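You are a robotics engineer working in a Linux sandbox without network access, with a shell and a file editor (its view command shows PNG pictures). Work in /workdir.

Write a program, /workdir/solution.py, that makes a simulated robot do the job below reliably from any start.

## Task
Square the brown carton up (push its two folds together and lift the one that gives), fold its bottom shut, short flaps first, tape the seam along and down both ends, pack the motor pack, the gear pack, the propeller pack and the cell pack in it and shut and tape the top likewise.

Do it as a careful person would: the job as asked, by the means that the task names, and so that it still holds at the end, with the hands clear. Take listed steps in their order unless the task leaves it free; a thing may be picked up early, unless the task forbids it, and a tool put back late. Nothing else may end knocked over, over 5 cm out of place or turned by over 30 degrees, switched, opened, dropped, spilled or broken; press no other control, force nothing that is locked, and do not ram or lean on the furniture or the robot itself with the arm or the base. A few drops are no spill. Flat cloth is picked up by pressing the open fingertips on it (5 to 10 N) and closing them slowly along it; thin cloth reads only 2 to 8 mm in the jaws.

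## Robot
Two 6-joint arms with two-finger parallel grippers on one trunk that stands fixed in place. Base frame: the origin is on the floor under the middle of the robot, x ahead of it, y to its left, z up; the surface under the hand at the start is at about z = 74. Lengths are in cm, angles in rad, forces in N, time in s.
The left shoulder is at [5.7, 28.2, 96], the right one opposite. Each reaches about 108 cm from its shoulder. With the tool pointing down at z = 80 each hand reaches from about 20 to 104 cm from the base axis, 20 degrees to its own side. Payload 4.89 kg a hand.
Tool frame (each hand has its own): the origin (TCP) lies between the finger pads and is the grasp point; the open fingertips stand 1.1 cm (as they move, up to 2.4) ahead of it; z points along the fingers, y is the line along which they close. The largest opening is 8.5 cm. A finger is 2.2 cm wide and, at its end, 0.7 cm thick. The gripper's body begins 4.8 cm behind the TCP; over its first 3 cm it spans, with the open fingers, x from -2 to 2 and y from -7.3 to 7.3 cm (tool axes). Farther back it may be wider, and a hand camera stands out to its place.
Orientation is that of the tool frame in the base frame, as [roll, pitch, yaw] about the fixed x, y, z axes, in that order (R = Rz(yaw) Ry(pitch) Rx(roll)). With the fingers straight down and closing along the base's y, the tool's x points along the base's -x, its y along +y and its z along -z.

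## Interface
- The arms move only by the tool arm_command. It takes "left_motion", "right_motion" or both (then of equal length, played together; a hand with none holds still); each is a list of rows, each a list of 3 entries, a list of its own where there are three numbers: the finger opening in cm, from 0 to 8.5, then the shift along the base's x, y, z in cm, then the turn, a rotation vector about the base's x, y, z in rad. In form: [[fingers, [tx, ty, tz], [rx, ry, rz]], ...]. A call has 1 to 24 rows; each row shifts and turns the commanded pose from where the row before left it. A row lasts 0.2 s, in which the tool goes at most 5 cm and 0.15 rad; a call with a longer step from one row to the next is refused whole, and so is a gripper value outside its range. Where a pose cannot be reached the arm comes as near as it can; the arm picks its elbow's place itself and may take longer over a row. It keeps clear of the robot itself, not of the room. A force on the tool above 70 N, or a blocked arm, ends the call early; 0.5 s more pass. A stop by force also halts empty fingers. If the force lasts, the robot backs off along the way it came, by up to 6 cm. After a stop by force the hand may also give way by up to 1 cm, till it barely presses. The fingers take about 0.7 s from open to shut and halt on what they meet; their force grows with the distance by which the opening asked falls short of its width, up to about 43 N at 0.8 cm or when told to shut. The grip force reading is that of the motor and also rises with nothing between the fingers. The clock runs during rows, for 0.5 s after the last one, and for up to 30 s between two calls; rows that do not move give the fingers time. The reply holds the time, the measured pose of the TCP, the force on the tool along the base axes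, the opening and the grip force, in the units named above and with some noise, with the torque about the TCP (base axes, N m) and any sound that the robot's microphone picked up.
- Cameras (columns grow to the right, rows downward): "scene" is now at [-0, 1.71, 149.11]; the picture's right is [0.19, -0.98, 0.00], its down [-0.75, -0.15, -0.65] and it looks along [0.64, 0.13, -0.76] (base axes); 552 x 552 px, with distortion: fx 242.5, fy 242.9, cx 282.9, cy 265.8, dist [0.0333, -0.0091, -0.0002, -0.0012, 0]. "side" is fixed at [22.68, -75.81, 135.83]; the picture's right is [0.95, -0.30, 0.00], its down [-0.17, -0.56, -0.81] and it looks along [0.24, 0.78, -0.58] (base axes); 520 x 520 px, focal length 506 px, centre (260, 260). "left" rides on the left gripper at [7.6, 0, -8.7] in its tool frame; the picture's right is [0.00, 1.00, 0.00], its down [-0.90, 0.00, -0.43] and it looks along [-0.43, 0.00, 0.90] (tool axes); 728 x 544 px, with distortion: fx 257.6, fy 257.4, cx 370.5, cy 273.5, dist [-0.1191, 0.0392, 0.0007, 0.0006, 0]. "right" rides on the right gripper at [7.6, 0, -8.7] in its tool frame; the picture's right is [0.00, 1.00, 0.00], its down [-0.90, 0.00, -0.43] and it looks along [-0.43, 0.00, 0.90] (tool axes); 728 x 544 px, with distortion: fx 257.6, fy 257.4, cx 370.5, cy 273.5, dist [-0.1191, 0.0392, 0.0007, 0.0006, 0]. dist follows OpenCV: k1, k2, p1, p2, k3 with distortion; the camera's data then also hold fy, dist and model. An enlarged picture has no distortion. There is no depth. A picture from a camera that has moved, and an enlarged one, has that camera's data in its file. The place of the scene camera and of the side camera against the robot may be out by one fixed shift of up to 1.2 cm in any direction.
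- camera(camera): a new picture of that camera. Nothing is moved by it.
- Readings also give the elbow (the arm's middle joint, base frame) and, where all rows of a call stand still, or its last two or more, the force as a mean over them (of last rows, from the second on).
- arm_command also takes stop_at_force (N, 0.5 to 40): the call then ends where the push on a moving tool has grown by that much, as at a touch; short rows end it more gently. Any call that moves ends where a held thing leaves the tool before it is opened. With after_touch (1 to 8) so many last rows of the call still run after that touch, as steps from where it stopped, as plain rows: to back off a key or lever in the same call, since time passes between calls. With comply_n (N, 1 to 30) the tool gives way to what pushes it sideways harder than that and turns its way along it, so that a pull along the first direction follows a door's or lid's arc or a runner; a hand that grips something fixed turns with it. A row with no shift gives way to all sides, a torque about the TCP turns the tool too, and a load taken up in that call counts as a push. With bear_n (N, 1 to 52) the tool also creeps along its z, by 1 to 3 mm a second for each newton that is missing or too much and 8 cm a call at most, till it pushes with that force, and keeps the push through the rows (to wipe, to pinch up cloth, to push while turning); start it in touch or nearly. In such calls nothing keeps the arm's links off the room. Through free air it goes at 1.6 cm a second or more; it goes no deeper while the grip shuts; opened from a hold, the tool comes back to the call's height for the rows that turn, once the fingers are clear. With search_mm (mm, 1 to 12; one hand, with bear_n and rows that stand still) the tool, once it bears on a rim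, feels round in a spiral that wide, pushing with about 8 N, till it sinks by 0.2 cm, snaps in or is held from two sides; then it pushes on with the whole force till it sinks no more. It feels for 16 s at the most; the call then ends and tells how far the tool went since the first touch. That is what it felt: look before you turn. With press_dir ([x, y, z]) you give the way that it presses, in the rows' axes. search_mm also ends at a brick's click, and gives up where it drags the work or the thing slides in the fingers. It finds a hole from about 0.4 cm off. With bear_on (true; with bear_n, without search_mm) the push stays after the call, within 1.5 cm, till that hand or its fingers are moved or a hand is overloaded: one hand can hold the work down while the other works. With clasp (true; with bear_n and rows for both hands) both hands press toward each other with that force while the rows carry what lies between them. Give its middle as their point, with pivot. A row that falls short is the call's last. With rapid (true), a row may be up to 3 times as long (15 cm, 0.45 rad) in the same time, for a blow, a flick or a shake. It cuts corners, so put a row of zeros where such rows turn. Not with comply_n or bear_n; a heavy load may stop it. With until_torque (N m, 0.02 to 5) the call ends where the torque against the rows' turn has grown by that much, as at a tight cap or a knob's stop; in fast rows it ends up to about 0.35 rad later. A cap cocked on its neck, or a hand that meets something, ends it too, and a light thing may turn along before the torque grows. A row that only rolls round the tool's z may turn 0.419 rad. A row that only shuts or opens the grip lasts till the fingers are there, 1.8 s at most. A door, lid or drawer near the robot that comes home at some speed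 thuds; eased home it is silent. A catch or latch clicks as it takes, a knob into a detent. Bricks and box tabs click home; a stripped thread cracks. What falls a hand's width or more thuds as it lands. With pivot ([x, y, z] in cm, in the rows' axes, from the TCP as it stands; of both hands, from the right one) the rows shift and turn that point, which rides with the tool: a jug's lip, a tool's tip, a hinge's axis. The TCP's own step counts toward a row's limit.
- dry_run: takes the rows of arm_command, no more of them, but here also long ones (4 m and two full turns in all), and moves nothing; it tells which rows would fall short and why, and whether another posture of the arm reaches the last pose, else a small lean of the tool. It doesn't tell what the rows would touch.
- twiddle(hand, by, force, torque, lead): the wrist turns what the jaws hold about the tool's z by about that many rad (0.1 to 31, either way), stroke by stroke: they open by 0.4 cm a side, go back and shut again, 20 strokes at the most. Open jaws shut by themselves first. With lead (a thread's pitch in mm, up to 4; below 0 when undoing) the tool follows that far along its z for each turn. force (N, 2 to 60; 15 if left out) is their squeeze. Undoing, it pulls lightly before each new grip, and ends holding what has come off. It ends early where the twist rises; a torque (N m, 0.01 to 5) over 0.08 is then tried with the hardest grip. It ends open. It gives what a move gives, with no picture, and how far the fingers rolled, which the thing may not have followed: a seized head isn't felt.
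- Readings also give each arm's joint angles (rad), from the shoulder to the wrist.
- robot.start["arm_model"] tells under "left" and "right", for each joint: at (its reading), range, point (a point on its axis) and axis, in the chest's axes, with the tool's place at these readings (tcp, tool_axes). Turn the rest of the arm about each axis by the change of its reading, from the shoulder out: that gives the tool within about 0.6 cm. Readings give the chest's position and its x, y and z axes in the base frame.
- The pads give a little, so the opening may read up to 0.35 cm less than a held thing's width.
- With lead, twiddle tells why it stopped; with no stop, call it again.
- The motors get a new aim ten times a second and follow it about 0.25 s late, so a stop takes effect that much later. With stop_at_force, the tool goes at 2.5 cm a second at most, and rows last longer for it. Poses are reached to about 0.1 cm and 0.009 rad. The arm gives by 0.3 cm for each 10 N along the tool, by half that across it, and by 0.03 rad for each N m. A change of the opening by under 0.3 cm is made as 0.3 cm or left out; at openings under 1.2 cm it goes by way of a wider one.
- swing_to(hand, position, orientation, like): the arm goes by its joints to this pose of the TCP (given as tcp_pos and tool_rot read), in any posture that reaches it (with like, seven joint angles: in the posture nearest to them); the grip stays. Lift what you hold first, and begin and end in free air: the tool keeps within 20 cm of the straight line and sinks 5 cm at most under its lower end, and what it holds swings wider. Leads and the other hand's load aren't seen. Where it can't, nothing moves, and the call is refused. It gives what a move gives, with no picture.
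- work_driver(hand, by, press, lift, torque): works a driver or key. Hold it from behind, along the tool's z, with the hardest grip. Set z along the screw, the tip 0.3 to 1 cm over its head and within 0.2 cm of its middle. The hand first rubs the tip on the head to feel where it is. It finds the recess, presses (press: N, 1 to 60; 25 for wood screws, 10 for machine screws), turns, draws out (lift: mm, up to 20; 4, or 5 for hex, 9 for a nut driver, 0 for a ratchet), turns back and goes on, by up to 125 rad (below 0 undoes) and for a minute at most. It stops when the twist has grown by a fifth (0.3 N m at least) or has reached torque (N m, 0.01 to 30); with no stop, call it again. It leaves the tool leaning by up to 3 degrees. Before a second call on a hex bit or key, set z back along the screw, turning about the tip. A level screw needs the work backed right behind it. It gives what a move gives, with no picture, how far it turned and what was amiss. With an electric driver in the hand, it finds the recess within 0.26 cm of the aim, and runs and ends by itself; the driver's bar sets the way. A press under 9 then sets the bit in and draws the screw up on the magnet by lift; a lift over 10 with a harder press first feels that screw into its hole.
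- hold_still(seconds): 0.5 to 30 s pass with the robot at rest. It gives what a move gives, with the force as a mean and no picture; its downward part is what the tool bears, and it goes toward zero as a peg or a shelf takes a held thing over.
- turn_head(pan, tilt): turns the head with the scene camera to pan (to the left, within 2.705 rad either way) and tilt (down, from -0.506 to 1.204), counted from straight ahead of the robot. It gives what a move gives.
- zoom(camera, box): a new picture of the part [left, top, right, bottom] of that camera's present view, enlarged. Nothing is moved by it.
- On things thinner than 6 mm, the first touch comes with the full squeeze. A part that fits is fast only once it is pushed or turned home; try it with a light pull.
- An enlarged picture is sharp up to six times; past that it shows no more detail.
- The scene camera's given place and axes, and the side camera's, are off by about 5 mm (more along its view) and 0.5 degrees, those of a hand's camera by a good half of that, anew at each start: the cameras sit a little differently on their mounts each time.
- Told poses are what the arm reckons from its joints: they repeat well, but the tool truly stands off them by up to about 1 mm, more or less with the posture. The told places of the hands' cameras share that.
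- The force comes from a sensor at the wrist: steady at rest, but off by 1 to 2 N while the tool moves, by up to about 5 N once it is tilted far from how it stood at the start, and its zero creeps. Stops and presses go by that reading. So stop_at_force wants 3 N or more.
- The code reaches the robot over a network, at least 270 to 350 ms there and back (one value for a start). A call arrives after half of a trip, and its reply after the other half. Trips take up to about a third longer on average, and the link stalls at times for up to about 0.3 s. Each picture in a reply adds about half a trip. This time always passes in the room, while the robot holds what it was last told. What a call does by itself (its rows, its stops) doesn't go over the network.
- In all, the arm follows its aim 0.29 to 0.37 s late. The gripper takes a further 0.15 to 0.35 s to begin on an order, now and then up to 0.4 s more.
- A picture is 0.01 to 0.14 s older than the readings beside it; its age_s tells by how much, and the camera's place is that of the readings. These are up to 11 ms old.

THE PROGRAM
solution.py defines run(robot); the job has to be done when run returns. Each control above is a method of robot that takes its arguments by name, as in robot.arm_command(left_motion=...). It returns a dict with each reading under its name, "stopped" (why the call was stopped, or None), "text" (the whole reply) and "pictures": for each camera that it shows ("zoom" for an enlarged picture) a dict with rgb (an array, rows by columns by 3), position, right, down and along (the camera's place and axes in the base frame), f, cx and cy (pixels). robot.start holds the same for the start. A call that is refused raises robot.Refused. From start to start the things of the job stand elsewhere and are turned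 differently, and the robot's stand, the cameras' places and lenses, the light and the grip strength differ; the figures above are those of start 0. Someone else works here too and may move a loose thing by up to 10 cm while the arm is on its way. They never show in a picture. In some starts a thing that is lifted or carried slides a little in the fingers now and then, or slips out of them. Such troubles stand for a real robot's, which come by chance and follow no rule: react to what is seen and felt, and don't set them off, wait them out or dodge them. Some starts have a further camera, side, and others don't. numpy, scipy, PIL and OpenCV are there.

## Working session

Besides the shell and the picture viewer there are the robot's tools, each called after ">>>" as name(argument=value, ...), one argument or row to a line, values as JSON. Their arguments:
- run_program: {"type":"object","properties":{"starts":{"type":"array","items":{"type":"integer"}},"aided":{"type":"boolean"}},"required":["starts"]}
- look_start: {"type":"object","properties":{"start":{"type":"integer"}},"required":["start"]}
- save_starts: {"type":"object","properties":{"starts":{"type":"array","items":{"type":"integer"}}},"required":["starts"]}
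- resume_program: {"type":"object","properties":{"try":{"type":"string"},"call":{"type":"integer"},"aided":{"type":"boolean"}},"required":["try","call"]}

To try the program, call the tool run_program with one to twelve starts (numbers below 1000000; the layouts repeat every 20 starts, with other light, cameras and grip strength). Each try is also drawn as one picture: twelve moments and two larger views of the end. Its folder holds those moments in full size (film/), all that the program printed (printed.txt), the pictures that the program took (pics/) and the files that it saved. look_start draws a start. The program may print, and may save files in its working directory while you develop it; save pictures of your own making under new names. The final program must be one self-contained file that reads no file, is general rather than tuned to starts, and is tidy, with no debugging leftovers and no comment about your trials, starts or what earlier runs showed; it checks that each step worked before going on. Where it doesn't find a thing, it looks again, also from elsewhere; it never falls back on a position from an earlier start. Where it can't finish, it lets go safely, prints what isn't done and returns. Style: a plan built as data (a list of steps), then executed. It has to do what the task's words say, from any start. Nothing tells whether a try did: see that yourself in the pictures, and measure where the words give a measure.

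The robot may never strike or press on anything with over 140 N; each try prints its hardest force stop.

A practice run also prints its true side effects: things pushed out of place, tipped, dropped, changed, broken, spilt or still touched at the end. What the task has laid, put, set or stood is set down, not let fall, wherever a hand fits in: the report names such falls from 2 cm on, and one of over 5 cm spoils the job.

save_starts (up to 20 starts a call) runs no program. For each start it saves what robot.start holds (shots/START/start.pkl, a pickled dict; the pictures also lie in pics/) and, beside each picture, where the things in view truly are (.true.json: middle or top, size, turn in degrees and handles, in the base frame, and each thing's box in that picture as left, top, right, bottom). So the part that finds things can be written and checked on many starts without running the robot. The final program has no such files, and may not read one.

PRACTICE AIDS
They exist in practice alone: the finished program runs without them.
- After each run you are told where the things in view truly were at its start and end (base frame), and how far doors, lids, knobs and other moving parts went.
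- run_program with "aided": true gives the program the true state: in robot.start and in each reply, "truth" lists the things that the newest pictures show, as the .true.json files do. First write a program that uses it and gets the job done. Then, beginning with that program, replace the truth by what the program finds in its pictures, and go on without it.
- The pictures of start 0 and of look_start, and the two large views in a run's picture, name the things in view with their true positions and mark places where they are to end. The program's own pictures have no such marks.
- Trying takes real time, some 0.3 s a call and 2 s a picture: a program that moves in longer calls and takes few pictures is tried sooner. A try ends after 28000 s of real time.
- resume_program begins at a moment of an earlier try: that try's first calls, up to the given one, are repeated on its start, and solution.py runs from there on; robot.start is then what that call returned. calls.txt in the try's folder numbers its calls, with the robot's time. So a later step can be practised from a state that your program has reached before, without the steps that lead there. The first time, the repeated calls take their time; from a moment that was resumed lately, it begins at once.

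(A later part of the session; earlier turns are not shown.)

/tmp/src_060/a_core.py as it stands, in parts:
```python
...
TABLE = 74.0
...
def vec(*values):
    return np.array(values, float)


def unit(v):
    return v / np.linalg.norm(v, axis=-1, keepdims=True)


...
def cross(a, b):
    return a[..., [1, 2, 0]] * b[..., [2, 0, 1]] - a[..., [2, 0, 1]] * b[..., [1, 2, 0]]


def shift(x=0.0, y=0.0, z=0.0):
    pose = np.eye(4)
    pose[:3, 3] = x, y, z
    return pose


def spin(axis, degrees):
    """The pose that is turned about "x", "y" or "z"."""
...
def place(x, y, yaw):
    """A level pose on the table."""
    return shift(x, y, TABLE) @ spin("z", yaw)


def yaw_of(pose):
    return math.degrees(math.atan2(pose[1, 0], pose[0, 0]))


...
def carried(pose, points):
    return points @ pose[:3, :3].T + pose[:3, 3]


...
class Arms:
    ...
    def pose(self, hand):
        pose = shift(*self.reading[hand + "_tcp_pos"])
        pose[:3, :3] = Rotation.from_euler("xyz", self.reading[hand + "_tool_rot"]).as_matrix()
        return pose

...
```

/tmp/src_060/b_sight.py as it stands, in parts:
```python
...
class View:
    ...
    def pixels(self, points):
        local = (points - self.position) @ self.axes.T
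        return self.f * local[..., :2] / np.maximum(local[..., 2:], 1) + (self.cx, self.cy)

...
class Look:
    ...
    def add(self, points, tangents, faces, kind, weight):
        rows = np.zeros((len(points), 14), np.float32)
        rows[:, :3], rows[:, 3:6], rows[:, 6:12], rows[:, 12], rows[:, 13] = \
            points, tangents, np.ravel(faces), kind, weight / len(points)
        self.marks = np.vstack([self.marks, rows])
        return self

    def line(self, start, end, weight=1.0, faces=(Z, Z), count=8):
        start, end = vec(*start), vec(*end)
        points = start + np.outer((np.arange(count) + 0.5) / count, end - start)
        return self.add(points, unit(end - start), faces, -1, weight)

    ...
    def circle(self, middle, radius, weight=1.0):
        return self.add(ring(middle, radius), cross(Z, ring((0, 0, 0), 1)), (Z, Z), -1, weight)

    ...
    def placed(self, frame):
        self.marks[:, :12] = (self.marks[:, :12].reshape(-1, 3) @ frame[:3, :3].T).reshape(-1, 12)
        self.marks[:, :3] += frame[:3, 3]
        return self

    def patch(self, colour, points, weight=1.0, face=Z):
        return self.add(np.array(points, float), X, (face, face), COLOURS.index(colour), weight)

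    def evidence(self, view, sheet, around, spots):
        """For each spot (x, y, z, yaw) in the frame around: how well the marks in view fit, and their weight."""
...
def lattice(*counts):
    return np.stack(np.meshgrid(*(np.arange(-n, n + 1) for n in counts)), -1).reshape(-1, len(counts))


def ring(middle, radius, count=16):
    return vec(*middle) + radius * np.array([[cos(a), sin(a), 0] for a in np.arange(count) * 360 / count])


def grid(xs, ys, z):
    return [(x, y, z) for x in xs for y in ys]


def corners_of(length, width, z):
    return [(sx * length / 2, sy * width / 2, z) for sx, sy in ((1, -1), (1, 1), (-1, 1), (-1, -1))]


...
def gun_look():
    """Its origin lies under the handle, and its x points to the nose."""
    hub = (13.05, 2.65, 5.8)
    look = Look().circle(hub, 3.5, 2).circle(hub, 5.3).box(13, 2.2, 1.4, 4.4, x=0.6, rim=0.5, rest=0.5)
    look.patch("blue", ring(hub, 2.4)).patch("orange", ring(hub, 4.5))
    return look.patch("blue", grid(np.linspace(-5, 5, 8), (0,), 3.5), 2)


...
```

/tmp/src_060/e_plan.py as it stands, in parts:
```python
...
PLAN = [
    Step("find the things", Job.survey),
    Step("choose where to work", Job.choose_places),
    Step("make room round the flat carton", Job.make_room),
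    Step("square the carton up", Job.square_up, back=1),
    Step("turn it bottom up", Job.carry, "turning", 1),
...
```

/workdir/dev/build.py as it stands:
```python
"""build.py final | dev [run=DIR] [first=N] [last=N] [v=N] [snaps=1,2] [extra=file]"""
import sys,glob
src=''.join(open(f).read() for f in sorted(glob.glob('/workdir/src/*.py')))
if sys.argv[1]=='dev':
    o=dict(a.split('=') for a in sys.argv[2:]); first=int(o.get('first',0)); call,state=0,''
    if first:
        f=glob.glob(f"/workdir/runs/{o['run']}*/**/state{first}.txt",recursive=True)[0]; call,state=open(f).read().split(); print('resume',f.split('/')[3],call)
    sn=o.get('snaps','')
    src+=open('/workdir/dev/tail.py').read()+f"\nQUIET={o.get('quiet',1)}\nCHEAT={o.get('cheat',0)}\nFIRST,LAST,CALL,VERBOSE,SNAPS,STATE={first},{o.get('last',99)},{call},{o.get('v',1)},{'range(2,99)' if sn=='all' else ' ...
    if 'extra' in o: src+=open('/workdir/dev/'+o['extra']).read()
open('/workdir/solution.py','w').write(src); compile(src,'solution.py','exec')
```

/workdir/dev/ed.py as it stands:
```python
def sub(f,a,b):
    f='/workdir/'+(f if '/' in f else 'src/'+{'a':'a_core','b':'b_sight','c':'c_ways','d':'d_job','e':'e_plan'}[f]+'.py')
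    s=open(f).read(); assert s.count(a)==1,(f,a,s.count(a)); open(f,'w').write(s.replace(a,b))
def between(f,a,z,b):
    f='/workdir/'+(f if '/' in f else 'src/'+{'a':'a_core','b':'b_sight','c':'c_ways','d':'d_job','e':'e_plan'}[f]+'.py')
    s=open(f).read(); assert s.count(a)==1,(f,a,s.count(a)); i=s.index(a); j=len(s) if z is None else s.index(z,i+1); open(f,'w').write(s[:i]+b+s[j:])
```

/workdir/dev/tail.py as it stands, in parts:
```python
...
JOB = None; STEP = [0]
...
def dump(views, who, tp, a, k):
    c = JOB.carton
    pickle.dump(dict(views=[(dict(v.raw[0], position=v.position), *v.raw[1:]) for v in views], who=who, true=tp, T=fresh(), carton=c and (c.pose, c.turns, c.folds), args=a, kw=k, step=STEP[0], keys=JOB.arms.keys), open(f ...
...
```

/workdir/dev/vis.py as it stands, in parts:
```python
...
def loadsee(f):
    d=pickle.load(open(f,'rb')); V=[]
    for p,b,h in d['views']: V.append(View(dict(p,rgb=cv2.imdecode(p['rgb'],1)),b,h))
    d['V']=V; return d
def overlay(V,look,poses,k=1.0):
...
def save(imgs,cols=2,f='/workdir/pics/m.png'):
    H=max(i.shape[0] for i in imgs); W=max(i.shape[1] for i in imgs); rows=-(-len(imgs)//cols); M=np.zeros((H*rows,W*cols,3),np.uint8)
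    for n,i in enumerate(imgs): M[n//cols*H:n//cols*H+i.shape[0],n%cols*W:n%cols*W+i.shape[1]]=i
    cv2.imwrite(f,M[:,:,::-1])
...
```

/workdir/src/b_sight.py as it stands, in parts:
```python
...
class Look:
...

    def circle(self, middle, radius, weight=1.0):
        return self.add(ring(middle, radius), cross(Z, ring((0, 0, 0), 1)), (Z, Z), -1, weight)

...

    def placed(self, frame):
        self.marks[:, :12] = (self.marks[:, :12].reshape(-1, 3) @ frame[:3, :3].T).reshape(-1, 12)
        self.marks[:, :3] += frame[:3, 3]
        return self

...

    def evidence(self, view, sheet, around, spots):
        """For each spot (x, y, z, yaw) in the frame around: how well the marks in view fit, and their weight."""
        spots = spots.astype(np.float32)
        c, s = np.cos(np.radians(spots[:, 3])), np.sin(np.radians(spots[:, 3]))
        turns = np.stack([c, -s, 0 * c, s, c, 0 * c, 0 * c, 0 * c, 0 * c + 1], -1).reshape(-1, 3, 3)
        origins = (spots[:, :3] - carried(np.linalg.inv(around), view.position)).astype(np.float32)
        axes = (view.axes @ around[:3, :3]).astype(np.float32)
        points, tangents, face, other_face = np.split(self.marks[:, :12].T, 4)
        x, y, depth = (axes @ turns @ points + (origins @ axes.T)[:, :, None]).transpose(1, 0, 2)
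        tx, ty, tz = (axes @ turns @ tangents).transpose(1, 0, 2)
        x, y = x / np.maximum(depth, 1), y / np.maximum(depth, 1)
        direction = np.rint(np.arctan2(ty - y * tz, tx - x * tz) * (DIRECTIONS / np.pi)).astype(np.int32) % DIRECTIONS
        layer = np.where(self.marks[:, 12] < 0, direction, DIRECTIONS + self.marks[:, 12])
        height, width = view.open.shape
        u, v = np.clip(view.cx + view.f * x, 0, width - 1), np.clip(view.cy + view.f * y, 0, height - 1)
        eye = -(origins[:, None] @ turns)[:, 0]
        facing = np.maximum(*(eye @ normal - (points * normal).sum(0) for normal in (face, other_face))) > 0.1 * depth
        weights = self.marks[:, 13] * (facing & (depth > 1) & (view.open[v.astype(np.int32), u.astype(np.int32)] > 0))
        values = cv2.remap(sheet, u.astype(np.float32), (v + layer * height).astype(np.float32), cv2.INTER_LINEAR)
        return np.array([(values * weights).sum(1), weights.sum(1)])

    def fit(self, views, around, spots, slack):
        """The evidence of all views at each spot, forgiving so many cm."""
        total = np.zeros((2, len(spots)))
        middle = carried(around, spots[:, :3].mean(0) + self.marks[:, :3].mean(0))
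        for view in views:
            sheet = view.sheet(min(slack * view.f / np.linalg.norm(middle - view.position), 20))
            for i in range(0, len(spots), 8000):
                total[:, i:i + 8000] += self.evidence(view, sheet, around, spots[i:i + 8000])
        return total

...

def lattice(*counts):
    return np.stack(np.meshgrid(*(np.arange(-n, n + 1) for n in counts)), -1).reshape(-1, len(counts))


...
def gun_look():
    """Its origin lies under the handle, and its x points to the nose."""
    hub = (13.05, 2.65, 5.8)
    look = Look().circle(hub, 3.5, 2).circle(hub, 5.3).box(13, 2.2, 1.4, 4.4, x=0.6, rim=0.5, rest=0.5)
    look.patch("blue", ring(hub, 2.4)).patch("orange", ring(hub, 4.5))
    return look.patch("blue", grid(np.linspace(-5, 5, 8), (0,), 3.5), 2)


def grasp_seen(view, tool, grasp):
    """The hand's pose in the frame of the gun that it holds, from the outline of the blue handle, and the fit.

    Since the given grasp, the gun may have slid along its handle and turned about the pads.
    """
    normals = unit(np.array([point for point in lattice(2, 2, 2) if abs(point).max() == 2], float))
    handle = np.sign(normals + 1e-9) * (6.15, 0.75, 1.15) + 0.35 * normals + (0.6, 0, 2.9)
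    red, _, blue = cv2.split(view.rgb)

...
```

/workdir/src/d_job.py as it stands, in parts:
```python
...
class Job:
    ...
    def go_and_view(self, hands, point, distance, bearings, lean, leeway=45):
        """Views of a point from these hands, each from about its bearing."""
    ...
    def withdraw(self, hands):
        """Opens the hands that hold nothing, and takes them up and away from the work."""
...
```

View /workdir/pics/m.png

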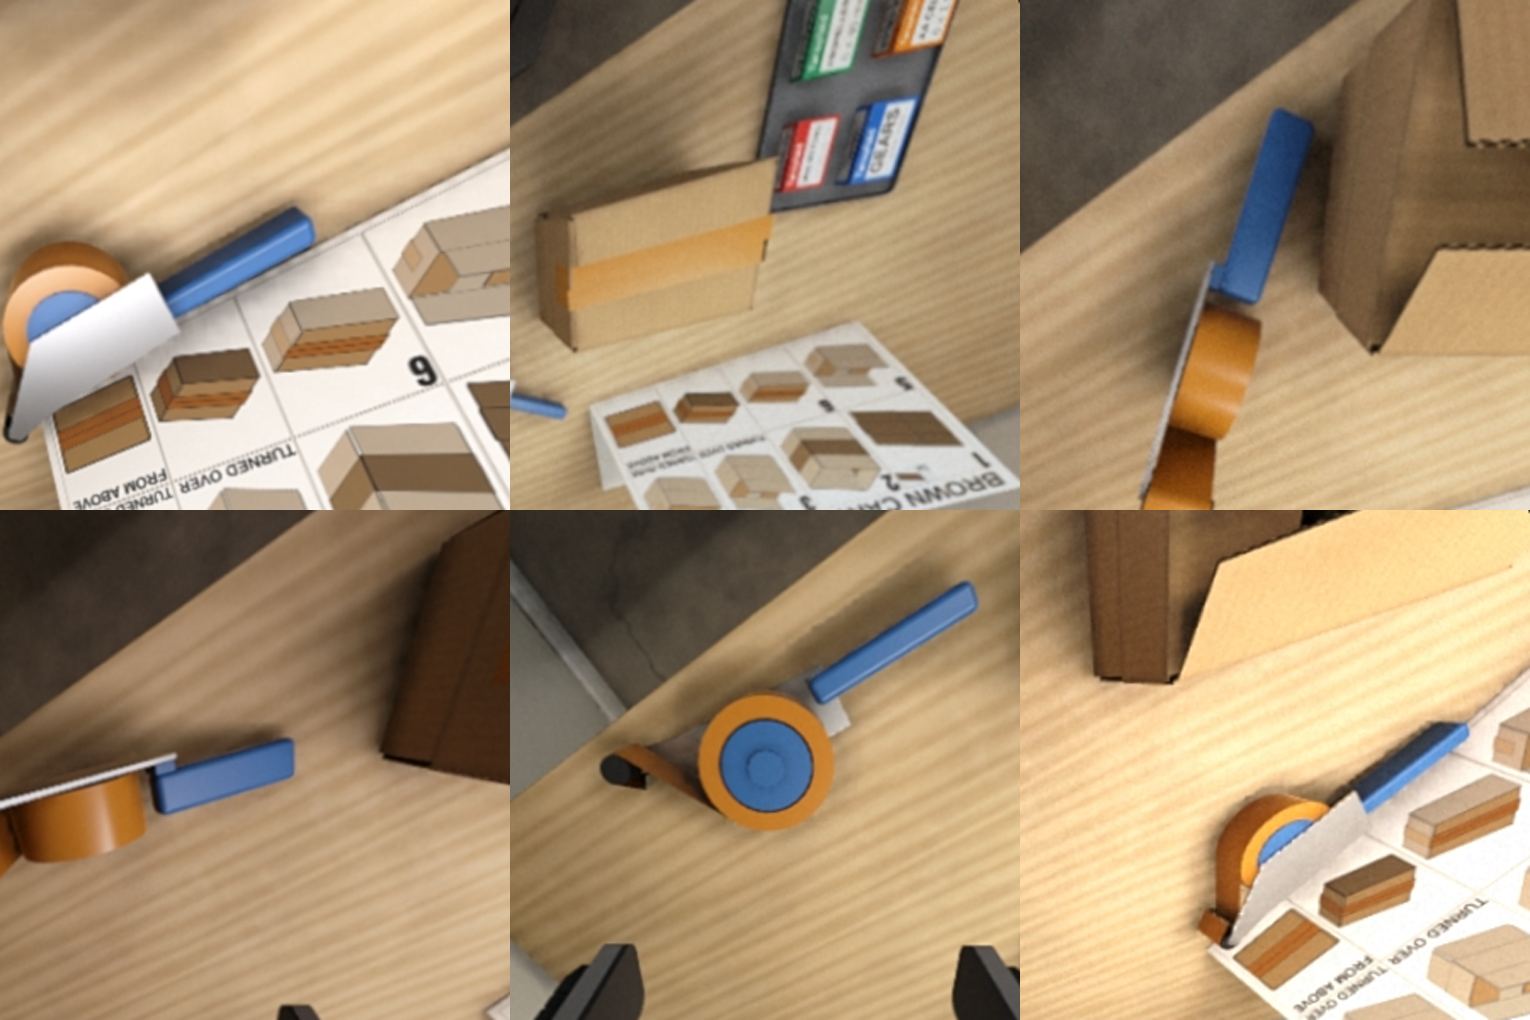

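```bash
cd /workdir; cp -r src backup/src_066; cat > /tmp/e.py <<'E'
exec(open('/workdir/dev/ed.py').read())
between('b','    def circle(self, middle, radius, weight=1.0):','    def placed(self, frame):','''    def circle(self, middle, radius, weight=1.0, face=Z):
        return self.add(ring(middle, radius), cross(Z, ring((0, 0, 0), 1)), (face, face), -1, weight)

    def box(self, length, width, bottom, top, x=0.0, rest=1.0, weight=1.0, count=8):
        """The edges of a box, of which the top ones weigh most. Each shows where one of its two faces does."""
        corners = [vec(*corner) + X * x for corner in corners_of(length, width, 0)]
        low, high, normals = Z * bottom, Z * top, [X, Y, -X, -Y]
        for i, normal in enumerate(normals):
            start, end = corners[i], corners[(i + 1) % 4]
            self.line(start + high, end + high, weight, (normal, Z), count)
            self.line(start + low, end + low, rest, (normal, -Z), count)
            self.line(start + low, start + high, rest * min(1, (top - bottom) / width), (normal, normals[i - 1]), count)
        return self

''')
between('b','    def evidence(self, view, sheet, around, spots):','        points, tangents, face, other_face =','''    def evidence(self, view, sheet, poses):
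        """For each pose: how well the marks in view fit, and their weight."""
        turns, origins, axes = (part.astype(np.float32) for part in (poses[:, :3, :3], poses[:, :3, 3] - view.position, view.axes))
''')
between('b','    def fit(self, views, around, spots, slack):','def lattice(','''    def rank(self, views, poses, slack, share):
        """The order of the poses by the evidence of all views, forgiving so many cm, and the fit of the first.

        A fit is above 0 for a likeness. It is less where not even this share of the marks is in view.
        """
        total = np.zeros((2, len(poses)))
        middle = carried(poses.mean(0), self.marks[:, :3].mean(0))
        for view in views:
            sheet = view.sheet(min(max(slack, self.slack) * view.f / np.linalg.norm(middle - view.position), 20))
            for i in range(0, len(poses), 4000):
                total[:, i:i + 4000] += self.evidence(view, sheet, poses[i:i + 4000])
        order = np.argsort(-total[0])
        return order, total[0, order[0]] / max(total[1, order[0]], share * self.marks[:, 13].sum())

    def find(self, views, around, reach, swing, step, rise=0.0, share=0.5):
        """The best pose within reach, rise and swing of another, and its fit."""
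        radius = np.linalg.norm(self.marks[:, :2], axis=1).mean()
        cell = vec(step, step, step, min(15.0, math.degrees(step / radius)))
        counts = np.ceil(vec(reach, reach, rise, swing) / cell)
        spots = lattice(*counts) * cell
        for keep in (60, 30, 12, 6, 4, 3, 2, 1):
            poses = around @ poses_at(spots)
            order, fit = self.rank(views, poses, cell[0] / 2, share)
            if cell[0] < 0.06 or keep == 1:
                return poses[order[0]], fit
            cell /= 2
            spots = np.unique((spots[order[:keep], None] + lattice(*2 * np.sign(counts)) * cell).reshape(-1, 4).round(4), axis=0)

    def find_fallen(self, views, middle, reach, rests):
        """The same for a thing that lies in about one of its resting poses, turned any way, perhaps on something."""
        rng, radius = np.random.default_rng(0), np.linalg.norm(self.marks[:, :3] - self.marks[:, :3].mean(0), axis=1).mean()
        spots = lattice(*np.ceil(vec(reach, reach, 0, 24) / 2)) * (2, 2, 0, 15)
        poses = np.concatenate([place(*middle[:2], 0) @ poses_at(spots) @ rest for rest in rests])
        for spread in 1.2 * 0.8 ** np.arange(14):
            order, fit = self.rank(views, poses, spread, 0.25)
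            best = poses[order[:int(10 + 150 * spread ** 2)]]
            poses = np.repeat(best, 6000 // len(best), 0)
            centres = poses[:, :3, :3] @ self.marks[:, :3].mean(0)
            turns = Rotation.from_rotvec(rng.normal(0, 0.7 * spread / radius, centres.shape))
            poses[:, :3, :3] = turns.as_matrix() @ poses[:, :3, :3]
            poses[:, :3, 3] += centres - turns.apply(centres) + rng.normal(0, 0.6 * spread, centres.shape)
            poses = np.concatenate([best, poses])
        return best[0], fit


def poses_at(spots):
    """Level poses from rows of x, y, z and yaw."""
    poses = np.tile(np.eye(4), (len(spots), 1, 1))
    poses[:, :3, :3], poses[:, :3, 3] = Rotation.from_rotvec(np.outer(spots[:, 3], Z), degrees=True).as_matrix(), spots[:, :3]
    return poses


''')
sub('b',"x=0.6, rim=0.5, rest=0.5)","0.6, 0.5, 0.5)")
sub('b','def grasp_seen(view','''def fallen_gun_look():
    """From any side. A bare metal plate hides most of the roll from below."""
    look, hub = gun_look(), vec(13.05, 2.65, 0)
    for face, out in ((Y, 1.1), (-Y, 1.1), (-Z, 1.5)):
        look.patch("blue", [vec(x, 0, 2.9) + face * out for x in np.linspace(-5, 5, 8)], 2, face)
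    for face in ring((0, 0, 0), 1, 12):
        look.patch("orange", [hub + 5.3 * face + Z * z for z in (1.5, 3, 4.5)], 0.3, face)
        for z in (0.6, 5.6):
            look.add(np.array([hub + 5.3 * face + Z * z]), cross(Z, face), (face, face), -1, 0.1)
    look.patch("blue", ring(hub + Z * 0.6, 2.4)[2:7], 0.6, -Z).patch("orange", ring(hub + Z * 0.6, 4.5)[1:8], 0.8, -Z)
    return look


def grasp_seen(view''')
E
python3 /tmp/e.py; cat > dev/k2.py <<'E'
exec(open('/workdir/dev/vis.py').read())
L=fallen_gun_look(); C=shift(-9.45,-1.7,-2.9)
rests=[shift(z=2.9)@C, shift(z=2.9)@spin('x',180)@C, shift(z=4.9)@spin('y',-20)@spin('x',-90)@C, shift(z=5.2)@spin('y',-7)@spin('x',90)@C]
out=[];R={}
for s in (60,61,64,66,74,68,69,76,63,65,78):
    try: d=loadsee(sorted(glob.glob(f'/workdir/runs/063_start{s}/see*.pkl'))[-1]); t=d['kw']['gun']
    except Exception as e: print(s,'none'); continue
    t0=time.time(); p,fit=L.find_fallen(d['V'][3:],t['centre'],30,rests); R[s]=p
    print(s,t['centre'],t['yaw'],t.get('tilt'),'|',carried(p,vec(9.45,1.7,2.9)),round(yaw_of(p)),round(np.degrees(np.arccos(p[2,2]))),'fit %.2f %.1fs'%(fit,time.time()-t0))
    for v,img in zip(d['V'][3:4],overlay(d['V'][3:4],L,[p],1.5)):
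        x,y=(v.pixels(carried(p,vec(9.45,1.7,2.9)))*1.5).astype(int); x=int(np.clip(x,190,1092-190)); y=int(np.clip(y,190,816-190)); out.append(img[y-190:y+190,x-190:x+190])
save(out,4); pickle.dump(R,open('/tmp/R.pkl','wb'))
E
python3 dev/k2.py
```

```text
60 [67.3, -26.3, 76.7] -90.0 176 | [ 67.67 -24.86  77.2 ] -93 164 fit 0.20 5.5s
61 [52.6, -50.0, 92.6] 1.0 74 | [ 48.21 -17.04  82.48] -100 81 fit 0.23 4.8s
64 [65.7, -47.8, 92.6] -15.0 73 | [ 32.14 -47.31  79.46] -86 107 fit 0.07 5.1s
66 [50.8, -47.9, 78.9] -50.0 90 | [ 51.11 -47.98  77.83] -50 86 fit 0.32 5.3s
74 [42.1, -61.5, 78.9] -109.0 90 | [ 42.27 -61.69  78.24] -110 88 fit 0.35 5.8s
68 [41.6, -53.7, 76.9] -92.0 0 | [ 41.66 -53.58  76.46] -93 3 fit 0.35 5.9s
69 [28.8, -41.2, 76.9] -46.0 0 | [ 28.46 -41.56  75.96] -47 9 fit 0.43 6.9s
76 [41.7, -36.5, 109.2] 60.0 90 | [ 65.17 -33.31  77.1 ] -146 62 fit 0.12 6.0s
63 none
65 [51.3, -63.7, 92.5] -39.0 74 | [ 19.24 -59.03  79.52] -48 110 fit 0.01 5.9s
78 none
```

View /workdir/pics/m.png

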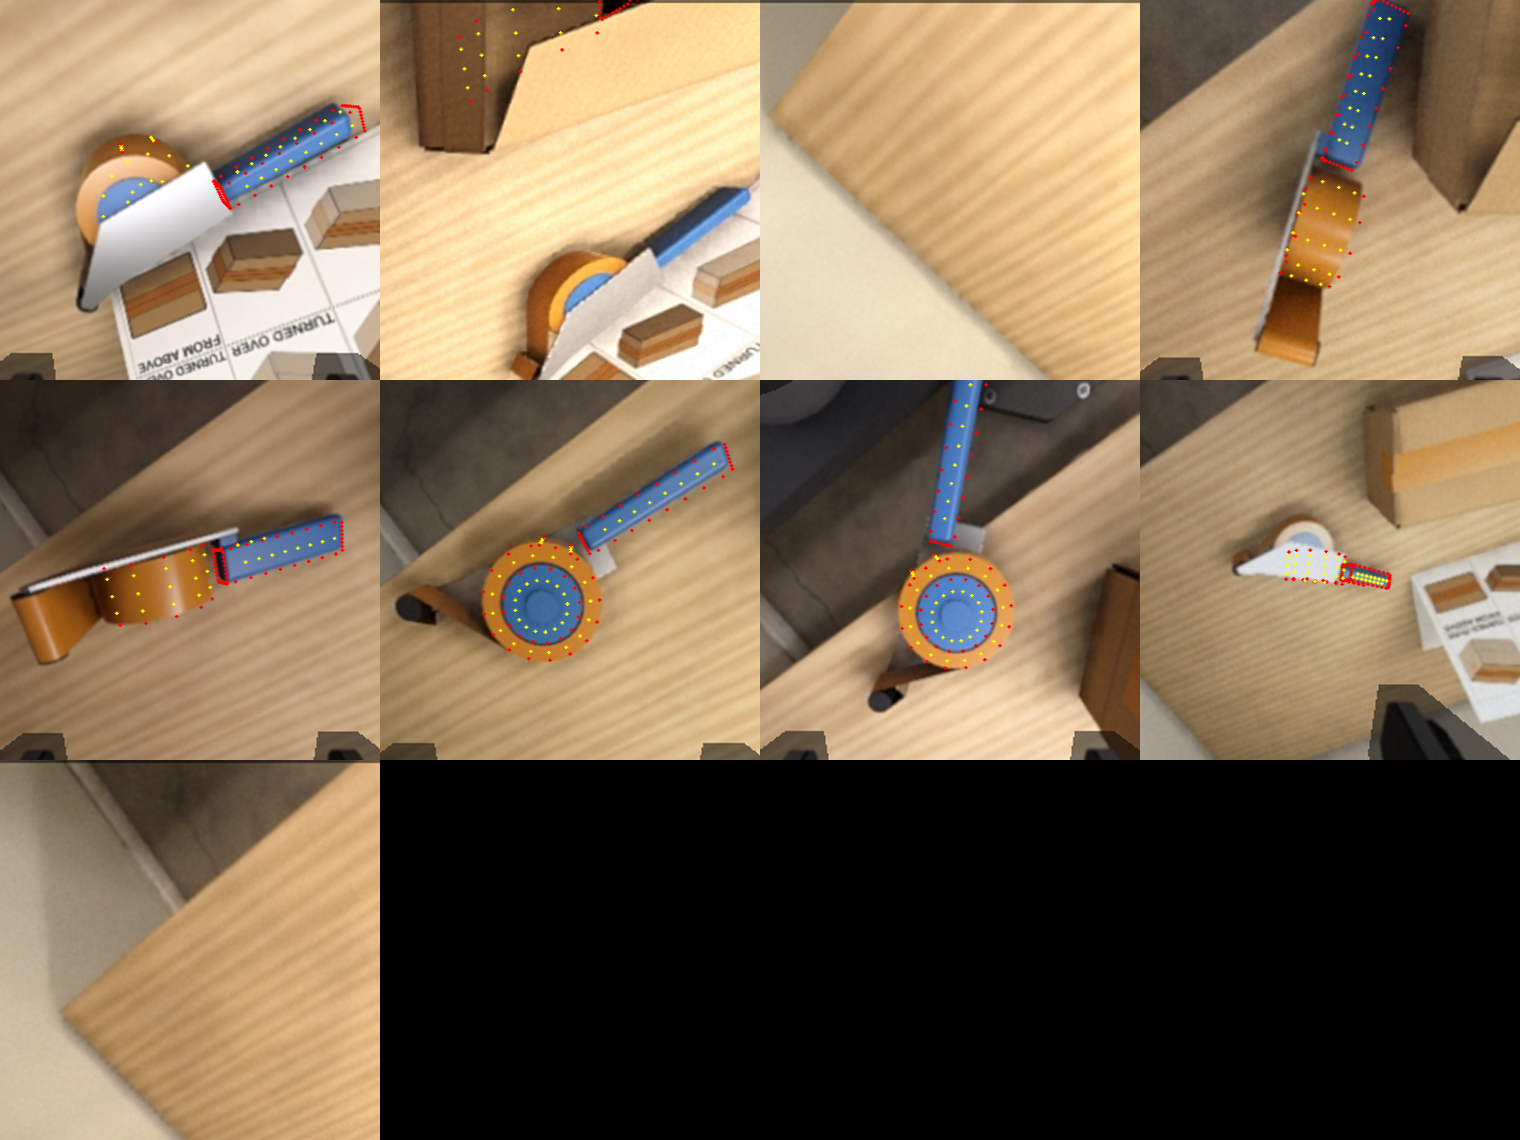

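```bash
cd /workdir; cat > dev/k3.py <<'E'
exec(open('/workdir/dev/vis.py').read())
C=shift(-9.45,-1.7,-2.9); out=[]
for s,att,z,vi in ((60,spin('x',180),0.0,3),(60,spin('x',180),0.0,4),(68,np.eye(4),5.8,3),(68,np.eye(4),0.3,4)):
    d=loadsee(sorted(glob.glob(f'/workdir/runs/063_start{s}/see*.pkl'))[-1]); t=d['kw']['gun']; p=shift(*t['centre'])@spin('z',t['yaw'])@att@C
    k=21; xs,ys=np.meshgrid(np.arange(-8*k,28*k)/k,np.arange(10*k,-7*k,-1)/k); v=d['V'][vi]
    uv=v.pixels(carried(p,np.dstack([xs,ys,0*xs+z]))).astype(np.float32); img=(cv2.remap(v.rgb,uv[...,0],uv[...,1],cv2.INTER_CUBIC).clip(0,1)*255).astype(np.uint8)
    for x in range(-8,28,2):
        for y in range(-6,10,2): cv2.circle(img,((x+8)*k,(10-y)*k),3 if x%10==0 and y==0 else 1,(255,0,0),-1)
    out.append(img)
save(out,2)
E
python3 dev/k3.py
```

```text
(no output)
```

View /workdir/pics/m.png

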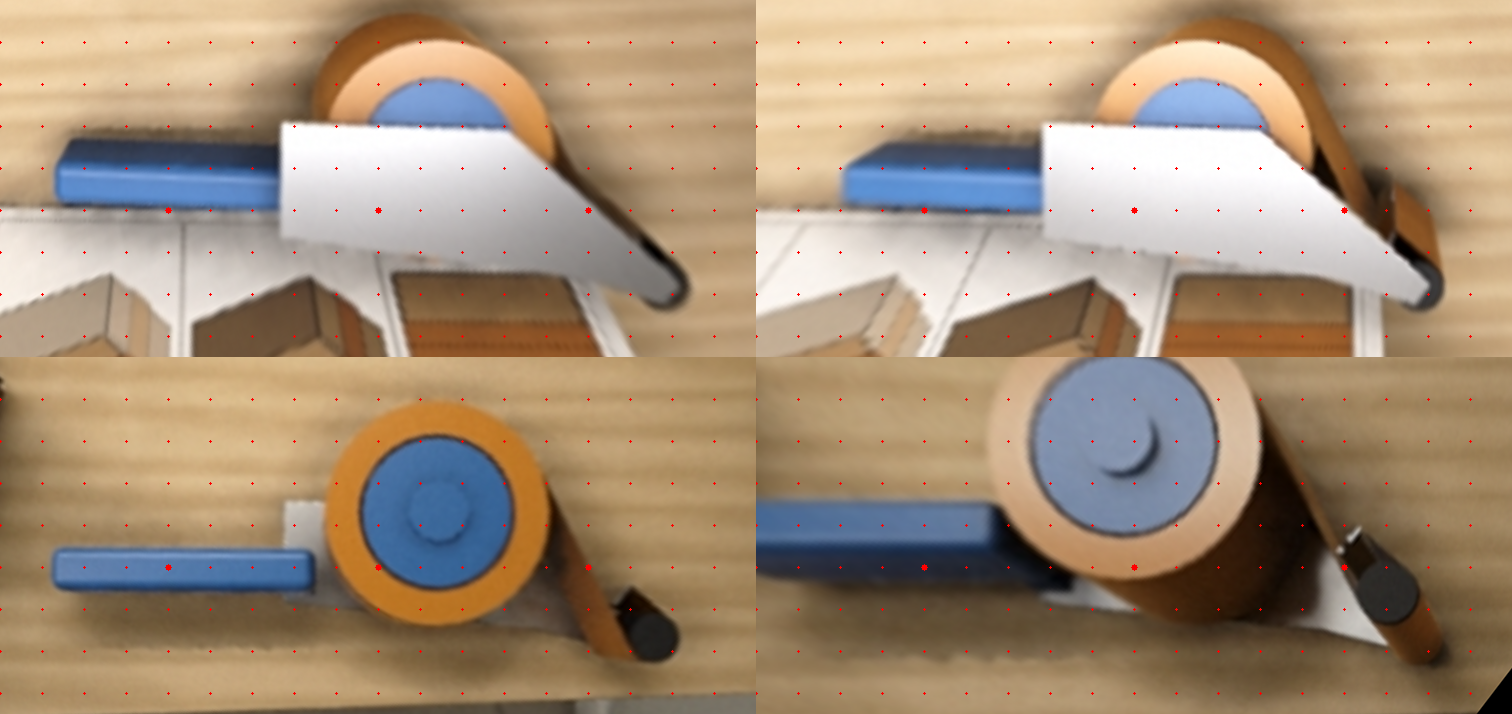

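```bash
cd /workdir; cat > /tmp/e.py <<'E'
exec(open('/workdir/dev/ed.py').read())
between('b','def fallen_gun_look():','def grasp_seen(view','''def fallen_gun_look():
    """From any side. A bare metal plate hides most of the roll from below."""
    look, hub = gun_look(), vec(13.05, 2.65, 0)
    for face, out in ((Y, 1.1), (-Y, 1.1), (-Z, 1.5)):
        look.patch("blue", [vec(x, 0, 2.9) + face * out for x in np.linspace(-5, 5, 8)], 2, face)
    for face in ring((0, 0, 0), 1, 12):
        look.patch("orange", [hub + 5.3 * face + Z * z for z in (1.5, 3, 4.5)], 0.3, face)
        look.add(hub + 5.3 * face + np.outer((0.5, 5.6), Z), cross(Z, face), (face, face), -1, 0.2)
    look.patch("blue", ring(hub + Z * 0.5, 2.6)[2:7], 0.8, -Z).patch("other", grid((7, 10, 13, 16), (-0.5, 2), 0), 1.5, -Z)
    for radius, first, last in ((3.5, 2, 7), (5.3, 0, 8)):
        look.add(ring(hub + Z * 0.5, radius)[first:last], cross(Z, ring((0, 0, 0), 1))[first:last], (-Z, -Z), -1, 0.8)
    plate = [vec(x, y, 0) for x, y in ((5.4, 4), (5.4, -1.3), (19, -3.1), (23.6, -4.4), (24.2, -3.4), (16.3, 3.9))]
    for start, end in zip(plate, plate[1:] + plate[:1]):
        look.line(start, end, np.linalg.norm(end - start) / 10, (-Z, unit(cross(end - start, Z))), 6)
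    look.line((18.5, 3.2, 5.4), (21.5, -2.1, 5.4), 0.6).line((24.75, -3.35, 0.6), (24.75, -3.35, 5.4), 0.6, (Y, -Y))
    return look.circle((23.55, -3.35, 5.6), 1.2, 0.6)


def grasp_seen(view''')
sub('b','''            poses = np.concatenate([best, poses])
''','''            lowest = (poses[:, 2, :3] @ self.marks[:, :3].T).min(1) + poses[:, 2, 3] - TABLE
            poses[:, 2, 3] -= np.where(lowest < spread + 0.2, lowest, 0)
            poses = np.concatenate([best, poses])
''')
sub('dev/k2.py',"p,fit=L.find_fallen(d['V'][3:],t['centre'],30,rests)","p,f0=L.find_fallen(d['V'],(55,-45),40,rests); p,fit=L.find_fallen(d['V'][3:],carried(p,vec(9.45,1.7,2.9)),4,rests); print('%.2f'%f0,end=' ')")
E
python3 /tmp/e.py; python3 dev/k2.py
```

```text
Traceback (most recent call last):
  File "/workdir/dev/k2.py", line 1, in <module>
    exec(open('/workdir/dev/vis.py').read())
    ~~~~^^^^^^^^^^^^^^^^^^^^^^^^^^^^^^^^^^^^
  File "<string>", line 2, in <module>
  File "<string>", line 341
    def grasp_seen(viewdef grasp_seen(view, tool, grasp):
                           ^^^^^^^^^^
SyntaxError: invalid syntax
```

View /workdir/pics/m.png

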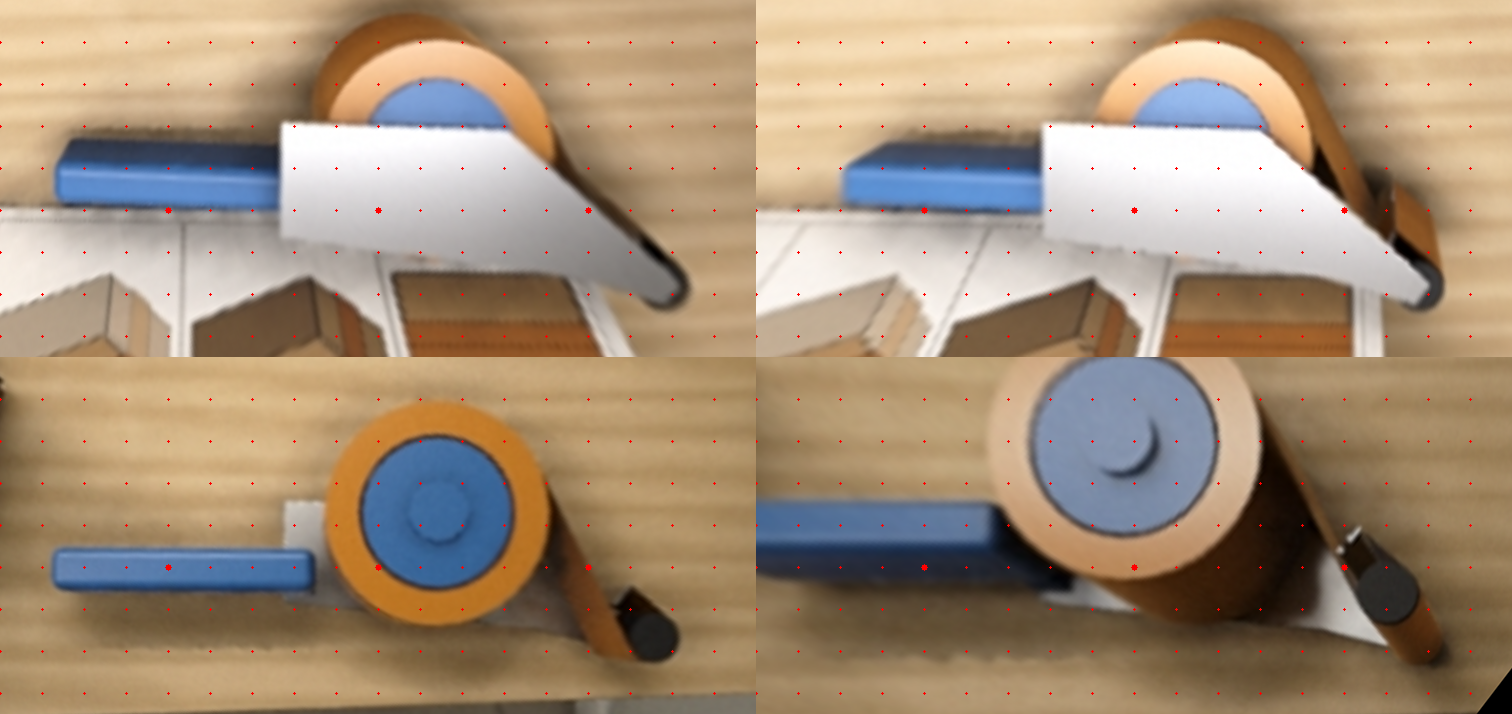

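```bash
cd /workdir; sed -i 's/def grasp_seen(viewdef grasp_seen(view/def grasp_seen(view/' src/b_sight.py; python3 dev/k2.py
```

```text
0.31 60 [67.3, -26.3, 76.7] -90.0 176 | [ 67.18 -26.39  77.  ] -91 177 fit 0.41 33.9s
0.15 61 [52.6, -50.0, 92.6] 1.0 74 | [ 78.57 -13.38  77.05] -73 176 fit 0.22 30.4s
0.17 64 [65.7, -47.8, 92.6] -15.0 73 | [ 74.68 -16.92  77.02] -94 176 fit 0.26 35.0s
0.33 66 [50.8, -47.9, 78.9] -50.0 90 | [ 50.79 -48.06  79.13] -50 95 fit 0.34 33.5s
0.26 74 [42.1, -61.5, 78.9] -109.0 90 | [ 42.1  -62.2   79.01] -109 90 fit 0.30 34.1s
0.32 68 [41.6, -53.7, 76.9] -92.0 0 | [ 41.66 -53.71  77.02] -93 2 fit 0.30 35.8s
0.32 69 [28.8, -41.2, 76.9] -46.0 0 | [ 28.37 -41.42  77.05] -46 4 fit 0.47 38.9s
0.17 76 [41.7, -36.5, 109.2] 60.0 90 | [ 61.34 -34.72  77.38] -135 172 fit 0.26 32.0s
63 none
0.20 65 [51.3, -63.7, 92.5] -39.0 74 | [ 17.01 -76.33  80.6 ] 4 77 fit 0.15 38.5s
78 none
```

View /workdir/pics/m.png

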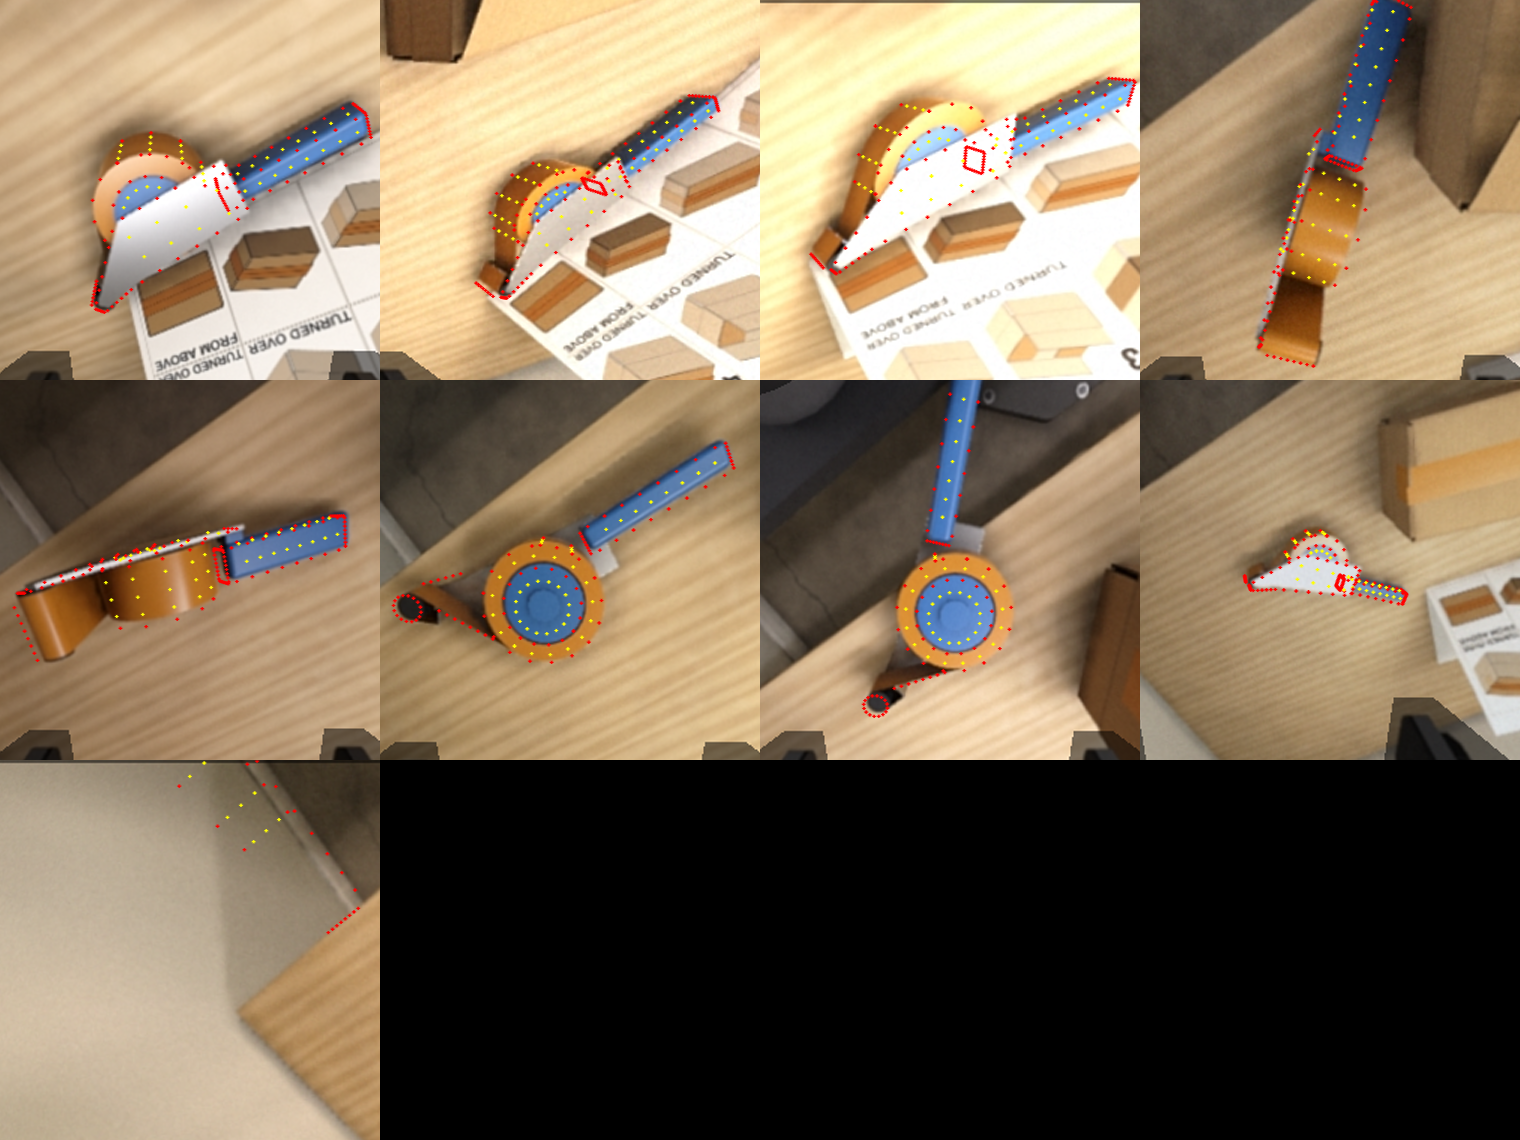

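```bash
cd /workdir; cp dev/slip.py dev/x22.py; cat >> dev/x22.py <<'E'
SLIP_MAX, SLIP_SPAN, SLIP_IN = 4, {'left': (2, 30)}, ('travel', 'pack')
def dropping(action):
    def act(job, name, *a):
        try: action(job, name, *a)
        except Failure as f:
            print('FAIL', f); at = job.arms.pose('left')[:3, 3] * (1, 1, 0) + Z * TABLE
            job.withdraw(['left']); V = job.go_and_view(['left'], at, 45, [180], 0)
            t = JOB.robot.T.get(name); print('AT', at, 'n', JOB.robot.n, t and (t['centre'], t['yaw'], t.get('tilt'), t['n']), 'in carton', carried(np.linalg.inv(job.carton.pose), vec(*t['centre'])), 'tray', carried(np.linalg.inv(job.things['tray']), vec(*t['centre'])))
            for b in (120, 240):
                V += job.go_and_view(['left'], vec(*t['centre']), 30, [b], 10, 20)
            dump(V, 'drop', None, (name,), dict(at=at, t=JOB.robot.T.get(name), things=job.things))
    return act
for i in (18, 19, 20, 21): PLAN[i].action = dropping(PLAN[i].action)
E
python3 dev/build.py dev run=060_start21 first=18 last=22 v=0 extra=x22.py; for s in 23 24 26 27 29; do cut -d' ' -f1 runs/060_start$s/state18.txt; done
```

```text
resume 060_start21 183
171
194
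172
176
189
```

>>> resume_program(
  try="060_start21",
  call=183,
  aided=true,
)

```text
start 21: the program ran to its end; ended at 664 s after 82 calls; force stops 0; side effects: kit gears was dropped, not set down; kit propellers was dropped, not set down; picture: runs/067_start21/film.png
truly, at the start (base frame, cm): brown carton middle [46.0, 1.7, 74.2], turned -75.0 degrees; motor pack middle [46.2, 23.9, 75.9], turned 111.0 degrees; brown carton inside top [42.2, 0.7, 81.8], turned -75.0 degrees; gear pack middle [54.6, 27.1, 75.7], turned 111.0 degrees; propeller pack middle [41.9, 35.1, 75.6], turned 111.0 degrees; cell pack middle [50.3, 38.3, 76.0], turned 111.0 degrees; packing tray middle [48.3, 31.1, 74.7], turned 21.0 degrees; brown carton back top flap middle [57.9, -10.7, 75.1], turned to 0.0 degrees (shut 90.0, open 0.0); brown carton back wall middle [49.8, -12.8, 75.1], turned to 178.0 degrees (shut 90.0, open 0.0); brown carton right top flap middle [58.3, -13.7, 74.4], turned to -0.0 degrees (shut 90.0, open 0.0); brown carton right wall middle [50.6, -15.7, 74.4], turned to 2.0 degrees (shut 90.0, open 0.0); brown carton front top flap middle [54.1, 3.8, 74.2], turned to 0.0 degrees (shut 90.0, open 0.0); brown carton back bottom flap middle [41.7, -14.9, 75.1], turned to 0.0 degrees (shut 90.0, open 0.0); brown carton left top flap middle [53.0, 6.6, 74.8], turned to 0.0 degrees (shut 90.0, open 0.0); carton leaflet middle [82.0, -6.5, 87.3], turned -73.0 degrees; brown carton right bottom flap middle [42.8, -17.7, 74.4], turned to -0.0 degrees (shut 90.0, open 0.0)
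truly, at the end (base frame, cm): brown carton middle [57.5, -21.5, 78.7], turned -122.0 degrees; motor pack middle [53.2, -14.1, 76.2], turned 55.0 degrees; brown carton inside top [51.0, -17.4, 74.8], turned -122.0 degrees; gear pack middle [48.4, -21.8, 76.0], turned 59.0 degrees; propeller pack middle [60.6, 2.6, 75.2], turned 75.0 degrees; cell pack middle [64.4, 20.4, 76.3], turned 91.0 degrees; brown carton right top flap middle [45.2, -26.6, 86.7], turned to 0.0 degrees (shut 90.0, open 0.0); brown carton right wall middle [45.1, -26.6, 78.7], turned to 87.6 degrees (shut 90.0, open 0.0); brown carton right bottom flap middle [47.1, -23.3, 74.6], turned to 89.8 degrees (shut 90.0, open 0.0); blue tape gun middle [52.7, -48.1, 76.9], turned 14.0 degrees; brown carton front top flap middle [57.4, -21.4, 87.1], turned to 1.3 degrees (shut 90.0, open 0.0); brown carton back top flap middle [44.3, -13.8, 87.1], turned to 1.0 degrees (shut 90.0, open 0.0); brown carton back wall middle [44.2, -13.8, 78.7], turned to 92.4 degrees (shut 90.0, open 0.0); brown carton front bottom flap middle [54.3, -19.4, 74.2], turned to 90.1 degrees (shut 90.0, open 0.0); brown carton back bottom flap middle [47.4, -15.8, 74.2], turned to 90.1 degrees (shut 90.0, open 0.0); brown carton left bottom flap middle [54.7, -11.9, 74.6], turned to 89.8 degrees (shut 90.0, open 0.0)
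truly, parts that move: brown carton back top flap turns from 90 (shut) to 0 (open) degrees: 0 at the start, 0 to 8.3 on the way, 1 at the end; brown carton back wall turns from 90 (shut) to 0 (open) degrees: 178 at the start, 45 to 178 on the way, 92.4 at the end; brown carton right top flap turns from 90 (shut) to 0 (open) degrees: -0 at the start, -0 to -0 on the way, 0 at the end; brown carton right wall turns from 90 (shut) to 0 (open) degrees: 2 at the start, 2 to 135 on the way, 87.6 at the end; brown carton front top flap turns from 90 (shut) to 0 (open) degrees: 0 at the start, 0 to 3.1 on the way, 1.3 at the end; brown carton back bottom flap turns from 90 (shut) to 0 (open) degrees: 0 at the start, -13.4 to 90.3 on the way, 90.1 at the end; brown carton left top flap turns from 90 (shut) to 0 (open) degrees: 0 at the start, 0 to 0 on the way, 0 at the end; brown carton right bottom flap turns from 90 (shut) to 0 (open) degrees: -0 at the start, -0 to 93 on the way, 89.8 at the end
2.2 ]
#19 pack the gear pack @203 489s
  207 see_thing gear pack [54.6 27.1 -68.6] fit 0.49 err [0.0 0.0 -0.4]
  215 SLIP in pack hand at [ 48.42 -21.72  89.13]
FAIL what the left hand held has slipped out
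AT [ 48.42 -21.72  74.  ] n 220 ([48.4, -21.8, 76.0], 59.0, 0, 220) in carton [-4.65 -0.05  2.  ] tray [-19.68 -49.12   2.  ]
#20 pack the propeller pack @225 552s
  227 see_thing propeller pack [41.7 35.2 111.1] fit 0.45 err [-0.1 -0.1 -0.1]
  234 SLIP in travel hand at [59.4  -1.19 99.76]
FAIL what the left hand held has slipped out
AT [59.4  -1.19 74.  ] n 238 ([60.6, 2.6, 75.2], 75.0, 0, 238) in carton [22.51  2.51  1.2 ] tray [  0.8 -31.1   1.2]
#21 pack the cell pack @244 605s
  248 see_thing cell pack [50.2 38.3 111.7] fit 0.46 err [-0.1 -0.1 -0.7]
  255 SLIP in travel hand at [64.93 14.43 96.58]
FAIL what the left hand held has slipped out
AT [64.93 14.43 74.  ] n 260 ([64.4, 20.4, 76.3], 91.0, 16, 260) in carton [39.62  8.7   2.3 ] tray [ 11.02 -16.03   2.3 ]
END @265 663s
```

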